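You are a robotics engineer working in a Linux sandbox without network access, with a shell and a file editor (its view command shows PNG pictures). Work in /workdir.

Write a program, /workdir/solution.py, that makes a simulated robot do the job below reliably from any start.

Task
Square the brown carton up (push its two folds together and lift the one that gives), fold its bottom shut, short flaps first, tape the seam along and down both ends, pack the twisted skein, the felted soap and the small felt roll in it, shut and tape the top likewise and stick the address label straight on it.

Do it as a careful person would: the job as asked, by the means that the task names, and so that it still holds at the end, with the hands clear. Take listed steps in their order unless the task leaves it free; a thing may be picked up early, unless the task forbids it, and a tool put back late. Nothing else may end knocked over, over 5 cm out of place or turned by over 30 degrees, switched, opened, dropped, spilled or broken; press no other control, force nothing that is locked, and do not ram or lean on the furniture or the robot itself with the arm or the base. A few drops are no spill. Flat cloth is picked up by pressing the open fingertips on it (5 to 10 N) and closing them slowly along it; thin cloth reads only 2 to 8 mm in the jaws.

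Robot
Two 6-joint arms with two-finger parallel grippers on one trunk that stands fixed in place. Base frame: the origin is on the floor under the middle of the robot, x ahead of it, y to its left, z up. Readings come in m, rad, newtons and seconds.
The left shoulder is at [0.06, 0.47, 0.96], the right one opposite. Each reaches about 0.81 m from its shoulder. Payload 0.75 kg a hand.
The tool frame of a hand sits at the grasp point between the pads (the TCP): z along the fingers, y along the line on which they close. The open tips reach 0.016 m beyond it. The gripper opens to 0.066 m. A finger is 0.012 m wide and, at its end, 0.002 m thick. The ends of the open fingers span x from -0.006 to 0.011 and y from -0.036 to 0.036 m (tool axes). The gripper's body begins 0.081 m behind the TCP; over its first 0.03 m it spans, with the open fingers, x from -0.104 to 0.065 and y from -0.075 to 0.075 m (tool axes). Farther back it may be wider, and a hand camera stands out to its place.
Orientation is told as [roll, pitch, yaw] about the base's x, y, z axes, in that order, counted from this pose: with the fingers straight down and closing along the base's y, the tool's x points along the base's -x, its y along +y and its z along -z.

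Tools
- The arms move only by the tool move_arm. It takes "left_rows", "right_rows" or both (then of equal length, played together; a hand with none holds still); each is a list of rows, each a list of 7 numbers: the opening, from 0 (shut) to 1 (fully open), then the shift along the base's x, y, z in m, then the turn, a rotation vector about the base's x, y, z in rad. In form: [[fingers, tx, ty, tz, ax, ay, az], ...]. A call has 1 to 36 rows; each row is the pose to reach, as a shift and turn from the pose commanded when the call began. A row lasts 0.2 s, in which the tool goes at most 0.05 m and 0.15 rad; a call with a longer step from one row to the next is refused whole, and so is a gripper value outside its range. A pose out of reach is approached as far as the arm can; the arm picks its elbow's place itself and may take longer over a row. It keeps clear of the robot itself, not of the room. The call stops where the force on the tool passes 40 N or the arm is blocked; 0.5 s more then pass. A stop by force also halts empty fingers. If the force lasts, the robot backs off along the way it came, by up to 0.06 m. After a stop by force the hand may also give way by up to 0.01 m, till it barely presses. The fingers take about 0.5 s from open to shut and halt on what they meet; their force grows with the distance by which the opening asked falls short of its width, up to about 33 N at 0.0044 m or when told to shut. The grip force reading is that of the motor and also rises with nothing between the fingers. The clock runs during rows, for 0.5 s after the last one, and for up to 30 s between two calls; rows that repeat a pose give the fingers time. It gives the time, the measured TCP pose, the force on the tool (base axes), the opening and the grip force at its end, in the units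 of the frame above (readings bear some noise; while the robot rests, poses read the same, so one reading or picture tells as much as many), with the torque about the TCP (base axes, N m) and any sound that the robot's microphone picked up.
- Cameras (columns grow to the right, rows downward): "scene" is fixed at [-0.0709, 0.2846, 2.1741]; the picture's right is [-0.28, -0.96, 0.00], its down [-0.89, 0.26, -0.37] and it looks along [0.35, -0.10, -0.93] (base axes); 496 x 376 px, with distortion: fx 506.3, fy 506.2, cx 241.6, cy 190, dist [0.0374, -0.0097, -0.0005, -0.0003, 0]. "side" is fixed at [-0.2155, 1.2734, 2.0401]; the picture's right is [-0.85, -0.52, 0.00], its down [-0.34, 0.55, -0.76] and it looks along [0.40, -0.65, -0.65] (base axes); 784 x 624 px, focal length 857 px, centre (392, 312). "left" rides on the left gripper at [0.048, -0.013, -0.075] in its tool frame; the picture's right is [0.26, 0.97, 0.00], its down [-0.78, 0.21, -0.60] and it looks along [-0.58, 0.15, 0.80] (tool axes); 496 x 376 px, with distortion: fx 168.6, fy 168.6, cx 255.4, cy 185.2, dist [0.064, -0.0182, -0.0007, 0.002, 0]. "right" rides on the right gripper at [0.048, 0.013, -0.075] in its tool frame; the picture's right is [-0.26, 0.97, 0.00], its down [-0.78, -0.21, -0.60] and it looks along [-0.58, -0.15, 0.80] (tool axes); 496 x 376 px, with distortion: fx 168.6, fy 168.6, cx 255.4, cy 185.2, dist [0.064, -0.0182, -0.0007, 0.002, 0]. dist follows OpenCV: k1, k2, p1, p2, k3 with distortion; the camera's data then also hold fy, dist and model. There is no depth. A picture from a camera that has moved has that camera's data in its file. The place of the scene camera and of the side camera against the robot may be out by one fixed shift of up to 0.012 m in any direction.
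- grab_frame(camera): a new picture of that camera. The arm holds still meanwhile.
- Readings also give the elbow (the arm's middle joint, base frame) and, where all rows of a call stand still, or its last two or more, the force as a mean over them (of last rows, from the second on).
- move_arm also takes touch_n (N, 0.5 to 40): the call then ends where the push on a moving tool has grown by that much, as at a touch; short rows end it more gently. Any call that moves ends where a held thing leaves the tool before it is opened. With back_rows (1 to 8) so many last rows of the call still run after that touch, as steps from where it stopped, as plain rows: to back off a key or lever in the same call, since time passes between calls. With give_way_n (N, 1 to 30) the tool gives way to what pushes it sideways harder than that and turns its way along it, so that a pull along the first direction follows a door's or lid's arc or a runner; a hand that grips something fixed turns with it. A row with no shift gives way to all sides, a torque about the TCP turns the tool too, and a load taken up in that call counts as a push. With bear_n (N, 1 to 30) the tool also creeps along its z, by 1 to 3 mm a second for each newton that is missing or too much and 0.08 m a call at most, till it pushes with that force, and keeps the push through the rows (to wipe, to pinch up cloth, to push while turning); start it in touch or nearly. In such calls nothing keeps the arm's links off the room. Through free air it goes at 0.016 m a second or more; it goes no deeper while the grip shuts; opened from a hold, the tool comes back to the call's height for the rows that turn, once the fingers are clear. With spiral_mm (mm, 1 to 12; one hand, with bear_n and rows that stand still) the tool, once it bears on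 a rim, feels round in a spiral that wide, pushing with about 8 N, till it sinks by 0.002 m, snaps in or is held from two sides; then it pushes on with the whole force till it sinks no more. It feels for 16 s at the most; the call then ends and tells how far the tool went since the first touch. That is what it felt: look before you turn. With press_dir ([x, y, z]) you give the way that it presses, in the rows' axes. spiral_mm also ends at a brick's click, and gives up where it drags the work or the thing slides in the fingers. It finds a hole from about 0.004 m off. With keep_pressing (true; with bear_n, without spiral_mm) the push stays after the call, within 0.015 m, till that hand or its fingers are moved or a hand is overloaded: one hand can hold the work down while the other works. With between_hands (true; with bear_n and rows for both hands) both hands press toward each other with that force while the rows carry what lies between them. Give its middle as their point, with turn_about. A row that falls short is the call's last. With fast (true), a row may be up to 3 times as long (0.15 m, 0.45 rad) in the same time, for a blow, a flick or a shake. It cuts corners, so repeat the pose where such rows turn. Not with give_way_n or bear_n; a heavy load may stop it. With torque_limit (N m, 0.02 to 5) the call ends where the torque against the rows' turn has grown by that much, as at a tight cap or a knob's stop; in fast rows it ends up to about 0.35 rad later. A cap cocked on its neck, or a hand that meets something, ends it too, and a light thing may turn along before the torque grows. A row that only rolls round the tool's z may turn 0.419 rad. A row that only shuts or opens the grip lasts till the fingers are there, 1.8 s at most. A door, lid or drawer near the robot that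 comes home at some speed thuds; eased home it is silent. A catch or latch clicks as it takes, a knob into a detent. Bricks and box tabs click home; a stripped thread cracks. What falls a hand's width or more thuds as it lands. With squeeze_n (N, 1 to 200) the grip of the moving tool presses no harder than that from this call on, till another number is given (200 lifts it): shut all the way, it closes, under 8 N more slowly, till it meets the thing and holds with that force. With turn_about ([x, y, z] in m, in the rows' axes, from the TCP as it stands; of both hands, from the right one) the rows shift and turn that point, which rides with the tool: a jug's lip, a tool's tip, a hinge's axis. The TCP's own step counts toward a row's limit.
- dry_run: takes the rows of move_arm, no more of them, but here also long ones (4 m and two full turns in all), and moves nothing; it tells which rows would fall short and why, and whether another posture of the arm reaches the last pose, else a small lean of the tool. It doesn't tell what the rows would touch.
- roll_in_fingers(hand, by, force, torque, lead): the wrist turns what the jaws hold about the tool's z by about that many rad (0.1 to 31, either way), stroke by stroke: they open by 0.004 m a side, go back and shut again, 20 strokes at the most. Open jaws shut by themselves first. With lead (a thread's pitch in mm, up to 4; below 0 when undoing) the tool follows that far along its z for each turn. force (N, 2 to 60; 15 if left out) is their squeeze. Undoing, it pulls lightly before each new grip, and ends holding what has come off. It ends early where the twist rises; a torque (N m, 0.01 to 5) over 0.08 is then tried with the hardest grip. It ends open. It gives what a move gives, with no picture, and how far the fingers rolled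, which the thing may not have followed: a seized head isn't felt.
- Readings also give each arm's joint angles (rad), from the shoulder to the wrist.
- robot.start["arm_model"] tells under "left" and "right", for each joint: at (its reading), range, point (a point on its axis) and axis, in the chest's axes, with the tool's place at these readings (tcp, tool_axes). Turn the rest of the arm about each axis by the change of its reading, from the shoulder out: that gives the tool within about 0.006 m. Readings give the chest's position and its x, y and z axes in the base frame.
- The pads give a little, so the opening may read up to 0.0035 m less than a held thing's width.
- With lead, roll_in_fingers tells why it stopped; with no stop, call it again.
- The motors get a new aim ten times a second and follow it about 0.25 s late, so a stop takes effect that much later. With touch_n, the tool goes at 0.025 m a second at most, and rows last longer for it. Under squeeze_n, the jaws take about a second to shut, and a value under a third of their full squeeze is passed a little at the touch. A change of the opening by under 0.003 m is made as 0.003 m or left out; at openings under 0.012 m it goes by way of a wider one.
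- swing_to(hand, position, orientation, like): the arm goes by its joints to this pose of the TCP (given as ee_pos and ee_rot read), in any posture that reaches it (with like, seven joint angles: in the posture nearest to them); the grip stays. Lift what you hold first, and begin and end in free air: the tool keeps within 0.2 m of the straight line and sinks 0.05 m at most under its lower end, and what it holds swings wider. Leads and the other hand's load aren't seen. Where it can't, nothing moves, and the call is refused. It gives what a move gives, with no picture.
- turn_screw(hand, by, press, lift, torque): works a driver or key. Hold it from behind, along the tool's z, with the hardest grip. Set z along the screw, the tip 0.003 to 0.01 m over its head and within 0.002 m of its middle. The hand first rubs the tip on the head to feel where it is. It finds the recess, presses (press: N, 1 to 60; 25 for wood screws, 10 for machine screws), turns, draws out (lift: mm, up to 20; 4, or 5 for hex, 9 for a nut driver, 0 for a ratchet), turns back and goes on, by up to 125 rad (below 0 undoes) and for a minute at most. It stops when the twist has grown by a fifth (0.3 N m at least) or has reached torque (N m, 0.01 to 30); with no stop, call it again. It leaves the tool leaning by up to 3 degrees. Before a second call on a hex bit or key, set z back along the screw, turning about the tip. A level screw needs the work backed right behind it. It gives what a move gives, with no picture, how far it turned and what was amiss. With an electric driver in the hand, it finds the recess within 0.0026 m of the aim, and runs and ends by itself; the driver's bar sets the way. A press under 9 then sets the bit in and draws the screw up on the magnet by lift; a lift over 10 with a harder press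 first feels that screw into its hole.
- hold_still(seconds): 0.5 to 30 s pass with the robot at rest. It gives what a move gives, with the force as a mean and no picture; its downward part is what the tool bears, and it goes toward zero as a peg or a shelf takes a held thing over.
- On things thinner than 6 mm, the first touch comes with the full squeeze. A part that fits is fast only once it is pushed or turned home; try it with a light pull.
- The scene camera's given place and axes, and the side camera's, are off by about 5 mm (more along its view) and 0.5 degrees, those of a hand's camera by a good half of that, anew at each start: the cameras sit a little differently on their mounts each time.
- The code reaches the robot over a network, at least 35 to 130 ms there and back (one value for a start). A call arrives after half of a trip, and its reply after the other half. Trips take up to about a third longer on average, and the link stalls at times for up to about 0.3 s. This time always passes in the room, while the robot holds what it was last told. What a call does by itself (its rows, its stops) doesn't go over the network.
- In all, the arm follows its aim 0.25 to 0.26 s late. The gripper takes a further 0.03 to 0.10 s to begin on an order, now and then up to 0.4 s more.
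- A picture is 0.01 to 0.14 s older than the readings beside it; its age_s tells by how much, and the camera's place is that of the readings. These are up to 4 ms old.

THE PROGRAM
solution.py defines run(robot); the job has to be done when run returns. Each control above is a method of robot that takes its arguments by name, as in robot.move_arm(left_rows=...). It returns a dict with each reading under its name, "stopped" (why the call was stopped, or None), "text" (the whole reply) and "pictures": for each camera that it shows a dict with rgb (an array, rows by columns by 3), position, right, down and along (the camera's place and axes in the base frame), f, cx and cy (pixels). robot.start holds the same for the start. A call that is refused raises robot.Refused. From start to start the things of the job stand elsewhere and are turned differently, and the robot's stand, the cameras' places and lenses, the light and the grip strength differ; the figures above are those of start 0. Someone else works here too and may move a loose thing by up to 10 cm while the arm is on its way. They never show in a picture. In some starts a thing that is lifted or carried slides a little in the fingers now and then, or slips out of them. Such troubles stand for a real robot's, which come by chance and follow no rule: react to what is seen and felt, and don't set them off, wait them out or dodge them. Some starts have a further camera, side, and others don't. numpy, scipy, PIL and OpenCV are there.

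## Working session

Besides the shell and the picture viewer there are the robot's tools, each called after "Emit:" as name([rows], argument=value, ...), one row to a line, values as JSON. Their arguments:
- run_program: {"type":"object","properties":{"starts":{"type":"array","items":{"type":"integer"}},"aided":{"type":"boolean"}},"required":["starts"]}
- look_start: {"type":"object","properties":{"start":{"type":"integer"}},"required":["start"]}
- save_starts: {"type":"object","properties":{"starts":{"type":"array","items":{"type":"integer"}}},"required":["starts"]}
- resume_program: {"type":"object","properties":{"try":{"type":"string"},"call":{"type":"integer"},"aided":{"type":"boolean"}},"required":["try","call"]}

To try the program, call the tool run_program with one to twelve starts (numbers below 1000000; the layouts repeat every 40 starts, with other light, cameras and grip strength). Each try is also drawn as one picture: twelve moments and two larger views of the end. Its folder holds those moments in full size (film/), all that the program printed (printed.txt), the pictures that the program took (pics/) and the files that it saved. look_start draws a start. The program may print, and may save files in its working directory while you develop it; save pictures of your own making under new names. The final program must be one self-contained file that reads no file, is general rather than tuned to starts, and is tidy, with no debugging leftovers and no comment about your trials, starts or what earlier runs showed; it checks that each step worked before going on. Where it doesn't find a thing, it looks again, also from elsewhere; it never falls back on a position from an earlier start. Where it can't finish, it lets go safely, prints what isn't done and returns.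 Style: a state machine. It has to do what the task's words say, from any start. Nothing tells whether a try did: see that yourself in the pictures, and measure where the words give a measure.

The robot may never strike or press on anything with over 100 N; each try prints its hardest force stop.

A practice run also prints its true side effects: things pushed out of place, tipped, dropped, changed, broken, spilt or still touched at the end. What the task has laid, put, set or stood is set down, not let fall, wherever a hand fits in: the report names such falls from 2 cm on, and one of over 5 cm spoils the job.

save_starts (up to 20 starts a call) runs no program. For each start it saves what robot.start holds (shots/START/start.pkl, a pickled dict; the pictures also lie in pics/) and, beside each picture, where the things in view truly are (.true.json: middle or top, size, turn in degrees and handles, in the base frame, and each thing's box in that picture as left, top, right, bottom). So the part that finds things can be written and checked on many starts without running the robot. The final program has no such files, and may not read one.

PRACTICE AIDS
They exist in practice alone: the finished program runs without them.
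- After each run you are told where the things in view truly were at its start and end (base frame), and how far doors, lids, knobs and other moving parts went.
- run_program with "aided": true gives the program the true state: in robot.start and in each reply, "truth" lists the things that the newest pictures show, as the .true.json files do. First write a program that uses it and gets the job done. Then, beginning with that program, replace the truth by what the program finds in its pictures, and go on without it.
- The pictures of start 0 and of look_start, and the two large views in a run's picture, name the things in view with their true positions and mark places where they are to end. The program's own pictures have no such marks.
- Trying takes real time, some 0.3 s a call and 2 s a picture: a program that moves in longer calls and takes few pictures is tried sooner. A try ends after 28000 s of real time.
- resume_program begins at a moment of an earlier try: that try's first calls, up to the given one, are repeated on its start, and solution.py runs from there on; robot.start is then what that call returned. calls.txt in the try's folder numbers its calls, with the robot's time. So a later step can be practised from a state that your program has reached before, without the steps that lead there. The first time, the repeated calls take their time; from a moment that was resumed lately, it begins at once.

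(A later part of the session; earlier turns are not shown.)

View /workdir/tmp/a.png

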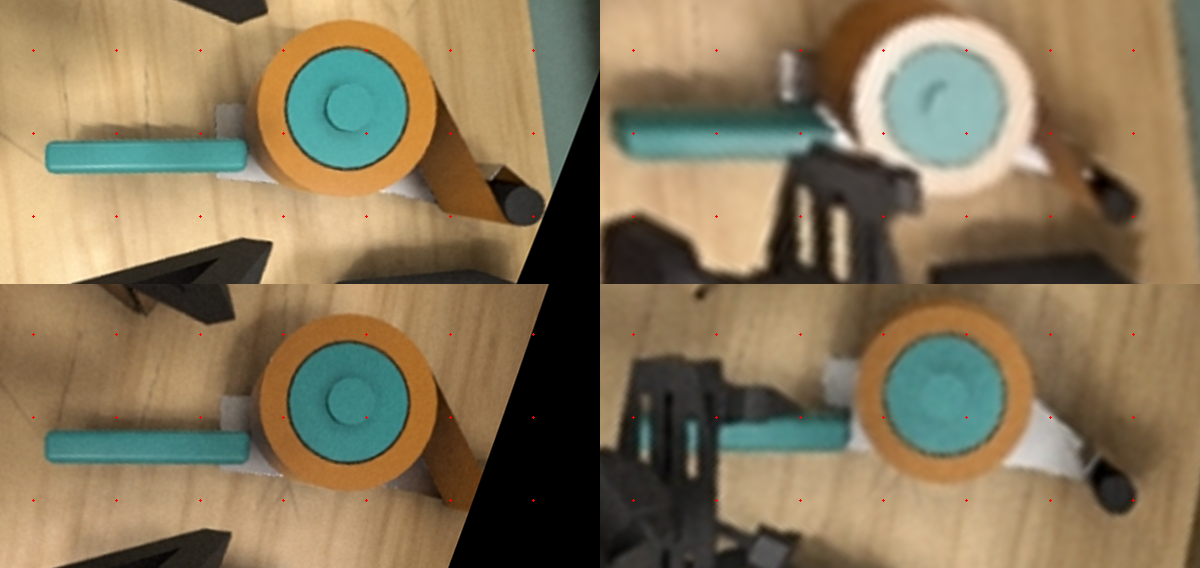

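```bash
cd /workdir; wc dev/src/*; cat dev/src/a_base.py
```

```text
   508   2910  22673 dev/src/a_base.py
   483   3511  26949 dev/src/b_eyes.py
   890   6389  49967 dev/src/c_job.py
     6     14    115 dev/src/d_run.py
    16    131    984 dev/src/t1.py
     7     46    396 dev/src/x1.py
    17    110    809 dev/src/x2.py
     9     44    333 dev/src/x3.py
   175   1278  10340 dev/src/z_dbg.py
  2111  14433 112566 total
"""Squares, tapes, packs, shuts and labels a carton with two arms.

Lengths are in metres, forces in newtons and angles in degrees, except joint angles and rotation vectors (rad).
"""
import collections
import contextlib
import itertools
import math
import re

import cv2
import numpy as np
from scipy.optimize import least_squares
from scipy.spatial.transform import Rotation

X, Y, Z = np.eye(3)
NONE = np.zeros(3)
DOWN = np.diag([-1.0, 1.0, -1.0])
TIP, JAWS = 0.016, 0.066
TABLE = 0.74
LONG, SHORT, HIGH, FLAP, BOARD = 0.21, 0.14, 0.101, 0.07, 0.0035


class Trouble(Exception):
    """A step cannot be finished."""


class Stopped(Trouble):
    """The robot ended a motion early."""


# ---------------------------------------------------------------- geometry

def vec(*a):
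    return np.array(a, float)


def norm(v):
    return math.sqrt(np.dot(v, v))


def unit(v):
    return np.asarray(v, float) / norm(v)


def units(v):
    return v / (np.linalg.norm(v, axis=-1, keepdims=True) + 1e-12)


def sin(degrees):
    return math.sin(math.radians(degrees))


def cos(degrees):
    return math.cos(math.radians(degrees))


def ramp(x, x0, x1, y0, y1):
    return float(np.interp(x, [x0, x1], [y0, y1]))


def turn(rv):
    return cv2.Rodrigues(np.asarray(rv, float))[0]


def rot(axis, degrees):
    return turn(unit(axis) * math.radians(degrees))


def rotvec(R):
    return Rotation.from_matrix(R).as_rotvec()


def heading(degrees):
    return vec(cos(degrees), sin(degrees), 0)


def azimuth(v):
    return math.degrees(math.atan2(v[1], v[0]))


def wrap(angle, period=360.0):
    return (angle + period / 2) % period - period / 2


def level(p, z=TABLE):
    return vec(p[0], p[1], z)


def lean(toward, tilt, roll=0.0):
    """Tool axes with the fingers tilted from straight down toward a heading, then rolled."""
    return rot(Z, toward) @ rot(Y, -tilt) @ DOWN @ rot(Z, roll)


def tip_at(point, R, grip=None, push=None):
    """A way point that puts the middle between the fingertips at a point."""
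    return point - TIP * R[:, 2], R, grip, push


def block(middle, yaw, size):
    """An obstacle: middle, axes and half sizes."""
    return np.asarray(middle, float), rot(Z, yaw), np.asarray(size, float) / 2


def between(low, high):
    return block(np.add(low, high) / 2, 0, np.subtract(high, low))


def overlap(balls, blocks):
    """How deep any of the balls (rows of x, y, z, radius) lies in any of the blocks."""
    deepest = 0.0
    for middle, axes, half in blocks:
        out = np.abs((balls[:, :3] - middle) @ axes) - half
        gap = np.linalg.norm(np.maximum(out, 0), axis=1) + np.minimum(out.max(axis=1), 0) - balls[:, 3]
        deepest = max(deepest, -gap.min())
    return deepest


# ---------------------------------------------------------------- arms

class Arm:
    """Kinematics, corrected readings and the running command of one arm."""

    JOINTS = [0, 1, 3, 4, 5, 6]
    FRICTION = vec(0.0018, 0.0104, 0.0068, 0.0039, 0.0031, 0.0031)
    SAG = vec(0.0, 0.0375, 0.0174, 0.006, 0.051, 0.0)
    GIVE = 1 / vec(70, 250, 230, 80, 150, 80)
    BODY = np.array([[0, y, -0.095, 0.02] for y in (-0.06, -0.03, 0, 0.03, 0.06)]
                    + [[0, 0, z, 0.042] for z in (-0.125, -0.16, -0.2)]
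                    + [[0.05, 0, -0.088, 0.018], [-0.06, 0, -0.115, 0.028], [-0.095, 0, -0.112, 0.028]])

    def __init__(self, name, start):
        self.name, self.side = name, 1 if name == "left" else -1
        model, chest = start["arm_model"][name], np.array(start["chest position"])
        self.q0 = np.array(model["at"])[self.JOINTS]
        self.range = np.array(model["range"])[self.JOINTS]
        self.points = np.array(model["point"])[self.JOINTS] + chest
        self.axes = np.array([unit(model["axis"][k]) for k in self.JOINTS])
        self.p0 = np.array(model["tcp"]) + chest
        self.R0 = Rotation.from_matrix(np.array(model["tool_axes"]).T).as_matrix()
        tcp, _, points, axes = self.fk(np.zeros(6))
        self.shoulder, self.upper = points[1], points[2] - points[1]
        self.fore, self.hand = norm(points[4] - points[2]), norm(tcp - points[4])
        self.signs = np.sign(axes.sum(axis=1))
        self.offset, self.shift = np.zeros(6), np.zeros(3)
        self.grip, self.drag, self.push, self.load = 1.0, np.zeros(6), NONE, np.zeros((0, 4))
        self.holds, self.way_back = None, None
        self.read(start)
        self.adopt()
        self.cmd = self.command(self.p, self.R, self.q)

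    def read(self, reply):
        self.raw = (np.array(reply[self.name + "_ee_pos"], float),
                    Rotation.from_euler("xyz", reply[self.name + "_ee_rot"]).as_matrix() @ DOWN,
                    np.array(reply[self.name + "_joint angles"], float)[self.JOINTS])
        self.force = np.array(reply[self.name + "_force"], float)
        self.width = reply[self.name + "_width"]
        self.correct()

    def correct(self):
        """The true pose: the joints stand off their readings by fixed amounts."""
        p, R, q = self.raw
        self.q = q + self.offset
        (p0, R0), (p1, R1) = self.fk(q)[:2], self.fk(self.q)[:2]
        self.p, self.R = p + p1 - p0 + self.shift, R1 @ R0.T @ R

    def adopt(self):
        """Take the measured pose as the aim."""
        self.aim, self.aim_q = (self.p.copy(), self.R.copy()), self.q.copy()

    @property
    def tip(self):
        return self.p + TIP * self.R[:, 2]

    @property
    def miss(self):
        return norm(self.p - self.aim[0]) + 0.05 * norm(rotvec(self.R @ self.aim[1].T))

    def fk(self, q):
        R, t, points, axes = np.eye(3), NONE, np.empty((6, 3)), np.empty((6, 3))
        for k in range(6):
            points[k], axes[k] = R @ self.points[k] + t, R @ self.axes[k]
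            R = R @ turn(self.axes[k] * (q[k] - self.q0[k]))
            t = points[k] - R @ self.points[k]
        return R @ self.p0 + t, R @ self.R0, points, axes

    def pose(self, q):
        p, R = self.fk(q)[:2]
        return p + self.shift, R

    def postures(self, p, R):
        """Both sets of joint angles that give this pose, and how far the wrist is beyond full stretch."""
        reach = p - self.shift - self.hand * R[:, 2] - self.shoulder
        upper, fore = norm(self.upper), self.fore
        beyond = norm(reach) - 0.993 * (upper + fore)
        span = norm(reach) - max(beyond, 0.0)
        bend = math.acos(max(-1.0, (span ** 2 - upper ** 2 - fore ** 2) / (2 * upper * fore)))
        slope = math.acos(reach[2] / norm(reach)) - math.atan2(fore * math.sin(bend), upper + fore * math.cos(bend))
        waist, crank = math.atan2(reach[1], reach[0]), math.atan2(self.upper[0], self.upper[2])
        M = turn(-Y * (slope + bend)) @ turn(-Z * waist) @ R
        roll, spin = math.atan2(M[1, 2], M[0, 2]), math.atan2(M[2, 1], -M[2, 0])
        pitch = math.atan2(math.hypot(M[0, 2], M[1, 2]), M[2, 2])
        both = [vec(waist, slope - crank, bend + crank, roll + k * math.pi, pitch * (1 - 2 * k), spin + k * math.pi)
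                for k in (0, 1)]
        return [wrap(q * self.signs, 2 * math.pi) for q in both], beyond

    def follow(self, p, R, near):
        """The posture nearest to a given one, whatever the joints' ranges."""
        both, beyond = self.postures(p, R)
        return near + min((wrap(q - near, 2 * math.pi) for q in both), key=norm), beyond

    def room(self, q):
        """How far each joint is from the end of its range."""
        return np.minimum(q - self.offset - self.range[:, 0], self.range[:, 1] - q + self.offset)

    def ik(self, p, R, near=None):
        """The posture for a pose, and by how much it fails to give it."""
        q, beyond = self.follow(p, R, self.aim_q if near is None else near)
        inside = np.clip(q, *(self.range.T + self.offset))
        return inside, max(beyond, 0.0) + 0.2 * norm(q - inside)

    def command(self, p, R, q):
        """The pose to ask for, so that the soft joints come to rest at p, R."""
        at, axes_now, points, axes = self.fk(q)
        lever = np.cross(axes, at - 0.1 * axes_now[:, 2] - points) @ Z
        dq = self.drag + self.SAG * lever + self.GIVE * (np.cross(axes, at - points) @ self.push) - self.offset
        there, axes_there = self.fk(q + dq)[:2]
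        return p - self.shift + there - at, axes_there @ axes_now.T @ R

    def row(self, p, R, gain):
        """Advance the aim to p, R and give the pose to ask for."""
        q, miss = self.ik(p, R)
        if miss > 0.002:
            p, R = self.pose(q)
        self.drag = np.clip(self.drag + gain * (q - self.aim_q), -self.FRICTION, self.FRICTION)
        self.aim, self.aim_q = (p, R), q
        return self.command(p, R, q)

    def halt(self, row, reset):
        """A stop leaves the command on the row's line as far along as the tool got, or resets it to hold the tool there."""
        (p0, _), (p1, R1) = row
        along = unit(p1 - p0) if norm(p1 - p0) > 1e-5 else NONE
        self.push = NONE
        self.adopt()
        self.cmd = p0 + along * np.clip(np.dot(self.raw[0] - p0, along), 0.0, norm(p1 - p0)), R1
        if reset:
            self.cmd = self.command(self.p, self.R, self.q)

    def learn(self, gain):
        """In free air, what the tool misses its aim by is put down to the command."""
        (p, R), (cp, cR) = self.aim, self.cmd
        self.cmd = cp + gain * (self.p - p), turn(gain * rotvec(self.R @ R.T)) @ cR

    def steer(self, axis, point=NONE):
        """Likewise, but only along one axis and for a point that rides with the tool."""
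        miss = self.p + self.R @ point - self.aim[0] - self.aim[1] @ point
        self.cmd = self.cmd[0] + 0.7 * np.dot(miss, axis) * axis, self.cmd[1]

    def balls(self, p, R, grip=None):
        """The hand as balls; with an opening also its fingers and what they hold."""
        local = self.BODY
        if grip is not None:
            fingers = [[0.002, k * (grip * JAWS / 2 + y), z, r] for k in (1, -1)
                       for y, z, r in ((0.002, 0.01, 0.007), (0.006, -0.012, 0.013), (0.012, -0.04, 0.022))]
            local = np.vstack([local, fingers, self.load])
        return np.column_stack([p + local[:, :3] @ R.T, local[:, 3]])

    def blocks(self):
        """The hand and forearm, where they are aimed, as obstacles for the other arm."""
        p, R = self.aim
        points = self.fk(self.aim_q)[2]
        spans = [((-0.02, -0.077, -0.115), (0.02, 0.077, -0.076)), ((-0.12, -0.025, -0.14), (0.066, 0.025, -0.08)),
                 ((-0.04, -0.04, -0.24), (0.04, 0.04, -0.1)),
                 ((-0.02, -0.02 - self.grip * JAWS / 2, -0.08), (0.025, 0.02 + self.grip * JAWS / 2, -0.02))]
        hand = [(p + R @ np.add(low, high) / 2, R, np.subtract(high, low) / 2) for low, high in spans]
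        return hand + [block(points[4] + (points[2] - points[4]) * k, 0, [0.07] * 3) for k in (0.2, 0.4, 0.6)]

    def rate(self, poses):
        """What it costs to lead the tool through these poses, and the best posture to begin in."""
        rated = []
        for first in self.postures(*poses[0][:2])[0]:
            q, worst, moved = first, 0.0, 0.3 * norm(first - self.aim_q) + 2 * (first[4] * self.aim_q[4] < 0) + 5 * (first[4] < 0)
            for p, R, *_ in poses:
                last, (q, beyond) = q, self.follow(p, R, q)
                tight = np.maximum(0.0, 0.2 - self.room(q))
                worst = max(worst, 100 * max(0.0, beyond) + 20 * max(0.0, beyond + 0.03) + 20 * np.dot(tight, tight)
                            + 6 * max(0.0, 0.25 - abs(q[4])))
                moved += abs(q[3] - last[3])
            rated.append((worst + 0.1 * moved, first))
        return min(rated, key=lambda r: r[0])


class Hands:
    """Moves one arm or both through way points, each (position, axes, opening, push); None keeps a part."""

    PACE = vec(16, 16, 14, 9, 10, 9)

    def __init__(self, robot):
        self.robot, self.heard = robot, ""
        self.L, self.R = Arm("left", robot.start), Arm("right", robot.start)
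        self.solid = {"table": [between((0.15, -1, 0), (1, 1, TABLE))],
                      "stand": [between((-0.5, -0.7, 0), (0.195, 0.7, 0.833))],
                      "shoulders": [block(arm.shoulder - 0.04 * Z, 0, (0.16, 0.16, 0.2)) for arm in (self.L, self.R)]}

    def other(self, arm):
        return self.R if arm is self.L else self.L

    @staticmethod
    def fill(ways, now, step, swing):
        """Cut the ways into rows of equal number."""
        rows = {arm: [] for arm in ways}
        for i in range(max(map(len, ways.values()))):
            goal = {}
            for arm, way in ways.items():
                given = (*way[min(i, len(way) - 1)], None, None, None)
                goal[arm] = tuple(old if new is None else new for old, new in zip(now[arm], given))
            turns = {arm: rotvec(goal[arm][1] @ now[arm][1].T) for arm in ways}
            n = max(max(norm(goal[arm][0] - now[arm][0]) / step, norm(turns[arm]) / swing,
                        norm(goal[arm][3] - now[arm][3]) / 2.5) for arm in ways)
            n = max(1, math.ceil(n - 1e-6))
            for arm in ways:
                (p, R, _, push), (target, _, grip, pushed) = now[arm], goal[arm]
                rows[arm] += [(p + (target - p) * k, turn(turns[arm] * k) @ R, grip, push + (pushed - push) * k)
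                              for k in np.arange(1, n + 1) / n]
            now = goal
        return rows

    def go(self, ways, step=0.03, swing=0.11, free=False, gain=5.0, **options):
        """Raises Stopped where the robot ends the motion early. free: the hands end in free air."""
        ways = {arm: [way] if isinstance(way, tuple) else list(way) for arm, way in ways.items()}
        rows = self.fill(ways, {arm: (*arm.aim, arm.grip, arm.push) for arm in ways}, step, swing)
        done = 0
        while done < len(next(iter(rows.values()))):
            asked, lists = {}, {}
            for arm in ways:
                asked[arm], lists[arm.name + "_rows"] = [arm.cmd], []
                for p, axes, arm.grip, arm.push in rows[arm][done:done + 36]:
                    (cp, cR), (lp, lR) = arm.row(p, axes, gain), asked[arm][-1]
                    shift, rv = cp - lp, rotvec(cR @ lR.T)
                    cp = lp + shift / max(1.0, norm(shift) / 0.049)
                    cR = turn(rv / max(1.0, norm(rv) / 0.147)) @ lR
                    asked[arm].append((cp, cR))
                    row = (arm.grip, *(cp - arm.cmd[0]), *rotvec(cR @ arm.cmd[1].T))
                    lists[arm.name + "_rows"].append([float(v) for v in row])
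                arm.cmd = asked[arm][-1]
            reply = self.robot.move_arm(**lists, **options)
            self.note(reply)
            why = reply["stopped"]
            for arm in ways:
                if f"{arm.name} hand out of reach" in reply["text"] and not why and arm.miss > 0.04:
                    arm.halt(asked[arm][-2:], True)
                    raise Stopped(f"the {arm.name} hand does not get there")
            if not why:
                done += 36
                continue
            found = re.search(r"row (\d+)", why)
            played = int(found.group(1)) if found else 1
            for arm in ways:
                arm.halt(asked[arm][played - 1:played + 1], "measured one" in why)
                arm.grip = rows[arm][done + played - 1][2]
            if "left the tool" not in why or any(arm.holds and arm.name + " hand" in why for arm in (self.L, self.R)):
                raise Stopped(why)
            done += played
        if free:
            for arm in ways:
                arm.learn(0.5)

    def note(self, reply):
        self.L.read(reply)
        self.R.read(reply)
        self.heard += "".join(re.findall(r"heard:(.*)", reply["text"]))

    def jaws(self, arms, grip, push=None):
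        """Open or shut the fingers where they stand; a hard squeeze may count as a block, and is then finished."""
        for arm in arms:
            arm.holds, arm.load = None, np.zeros((0, 4))
        for _ in range(2):
            with contextlib.suppress(Stopped):
                return self.go({arm: [(None, None, grip, push)] * 4 for arm in arms})

    def settle(self, *arms, within=0.0015):
        """Correct hands that are in free air till they rest at their aims."""
        for _ in range(3):
            off = [arm for arm in arms if arm.miss > within]
            if not off:
                return
            for arm in off:
                arm.learn(0.9)
                arm.aim_q = arm.ik(arm.p, arm.R)[0]
            self.go({arm: arm.aim for arm in off}, gain=12.0)

    def creep(self, goals, steps):
        """Move level in short steps, and correct the height after each."""
        starts = {arm: arm.aim[0] for arm in goals}
        for k in np.arange(1, steps + 1) / steps:
            self.go({arm: (level(starts[arm] + k * (p - starts[arm]), p[2]), *more) for arm, (p, *more) in goals.items()}, step=0.004)
            for arm in goals:
                arm.steer(Z)

    def lower(self, arm, depth):
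        """Go down in steps by at most this much, till the hand lags because something bears it."""
        lag = arm.p[2] - arm.aim[0][2]
        for _ in range(round(depth / 0.007)):
            self.go({arm: (arm.aim[0] - 0.007 * Z,)})
            if arm.p[2] - arm.aim[0][2] > lag + 0.005:
                return

    def obstacles(self, arm, ignore=()):
        found = [] if "hand" in ignore else self.other(arm).blocks()
        return found + [b for name, blocks in self.solid.items() if name not in ignore for b in blocks]

    def rate(self, arm, way, ignore=()):
        """What a way costs in reach, joint room and overlap of the hand's body with things."""
        poses = self.fill({arm: way}, {arm: (*way[0][:2], arm.grip, NONE)}, 0.05, 0.25)[arm]
        cost, first = arm.rate(poses)
        balls = np.vstack([arm.balls(p, R) for p, R, *_ in poses])
        return cost + 80 * overlap(balls, self.obstacles(arm, ignore)), first

    def choose(self, arm, options, way_for, ignore=()):
        """Of options (dislike, arguments for way_for), the arguments of the cheapest way, its posture and its cost."""
        best = None
        for dislike, *arguments in sorted(options, key=lambda o: o[0]):
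            if best and dislike >= best[2]:
                break
            cost, first = self.rate(arm, way_for(*arguments), ignore)
            if not best or dislike + cost < best[2]:
                best = arguments, first, dislike + cost
        return best

    def enter(self, arm, options, way_for, ignore=()):
        """Travel to the first point of the cheapest way and give its arguments."""
        arguments, first, _ = self.choose(arm, options, way_for, ignore)
        self.travel({arm: way_for(*arguments)[0]}, {arm: first})
        return arguments

    def route(self, arm, goal, q, grip):
        """Postures that lead to q with least overlap: directly, over higher points or by the arm's own side."""
        blocks, widest = self.obstacles(arm), max(grip, arm.grip)

        def raised(pose, near, up, back):
            return arm.ik(pose[0] + up * Z + back * unit(level(arm.shoulder - pose[0], 0)), pose[1], near)[0]

        def steps(stops, pace):
            out = []
            for a, b in zip([arm.aim_q] + stops, stops):
                n = max(1, math.ceil(np.abs((b - a) * pace).max()))
                out += [a + (b - a) * k / n for k in range(1, n + 1)]
            return out

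        def cost(stops):
            balls = np.vstack([arm.balls(*arm.pose(s), widest) for s in steps(stops, self.PACE * 0.7)])
            return overlap(balls + vec(0, 0, 0, 0.008), blocks)

        lifts = ((0.08, 0.0), (0.16, 0.06))
        starts = [[]] + [[raised(arm.aim, arm.aim_q, *lift)] for lift in lifts]
        ends = [[]] + [[raised(goal, q, *lift)] for lift in lifts]
        aside = np.r_[arm.ik(vec(0.3, 0.36 * arm.side, 1.1), lean(0, 20))[0][:3], (arm.aim_q + q)[3:] / 2]
        routes = [a + middle + b + [q] for middle in ([], [aside]) for a in starts for b in ends]
        floor = max(overlap(arm.balls(*pose[:2], widest) + vec(0, 0, 0, 0.008), blocks) for pose in (arm.aim, goal))
        best = None
        for stops in sorted(routes, key=lambda stops: len(steps(stops, self.PACE))):
            depth = cost(stops)
            if not best or depth < best[0] - 0.002:
                best = depth, stops
            if depth <= floor + 0.001:
                break
        return steps(best[1], self.PACE)

    def flip(self, arm, q):
        """Rows cannot lead the wrist through its straight position, but a swing by the joints can. Tells whether it did."""
        p, R = arm.command(*arm.pose(q), q)
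        try:
            reply = self.robot.swing_to(hand=arm.name, position=p.tolist(), like=np.insert(q - arm.offset, 2, 0.0).tolist(),
                                        orientation=Rotation.from_matrix(R @ DOWN).as_euler("xyz").tolist())
        except self.robot.Refused:
            return False
        self.note(reply)
        arm.aim, arm.aim_q, arm.cmd = arm.pose(q), q, (p, R)
        if reply["stopped"]:
            arm.halt([arm.cmd] * 2, True)
            raise Stopped(reply["stopped"])
        return True

    def flip_aside(self, arm):
        """Bend the wrist the other way high up on the arm's own side."""
        before = np.r_[arm.ik(vec(0.4, 0.4 * arm.side, 1.2), lean(0, 50))[0][:3], 0, 0.3 * np.sign(arm.aim_q[4]), 0]
        self.travel({arm: arm.pose(before)}, {arm: before})
        if not self.flip(arm, before * vec(1, 1, 1, 1, -1, 1)):
            raise Stopped(f"the {arm.name} wrist does not swing over")

    def travel(self, goals, postures=None):
        """Go by the joints to way points in free air."""
        ways = {}
        for arm, goal in goals.items():
            p, R, grip, push = (*goal, None, None)[:4]
            q = arm.ik(p, R, (postures or {}).get(arm, arm.rate([goal])[1]))[0]
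            route = [arm.aim_q] + self.route(arm, goal, q, arm.grip if grip is None else grip)
            ways[arm] = [(*arm.pose(s), grip, push) for s in route]
            if q[4] * arm.aim_q[4] < 0:
                bends = np.sign(q[4]) * np.array(route)[:, 4]
                before = max(np.flatnonzero(bends < -0.3), default=0)
                after = min(before + np.flatnonzero(bends[before:] > 0.3), default=len(route) - 1)
                self.go({arm: ways[arm][:before + 1]}, step=0.045, swing=0.14)
                if not self.flip(arm, route[after]):
                    self.flip_aside(arm)
                    return self.travel(goals, {**(postures or {}), arm: q})
                ways[arm] = ways[arm][after:]
        self.go(ways, step=0.045, swing=0.14, free=True)
```

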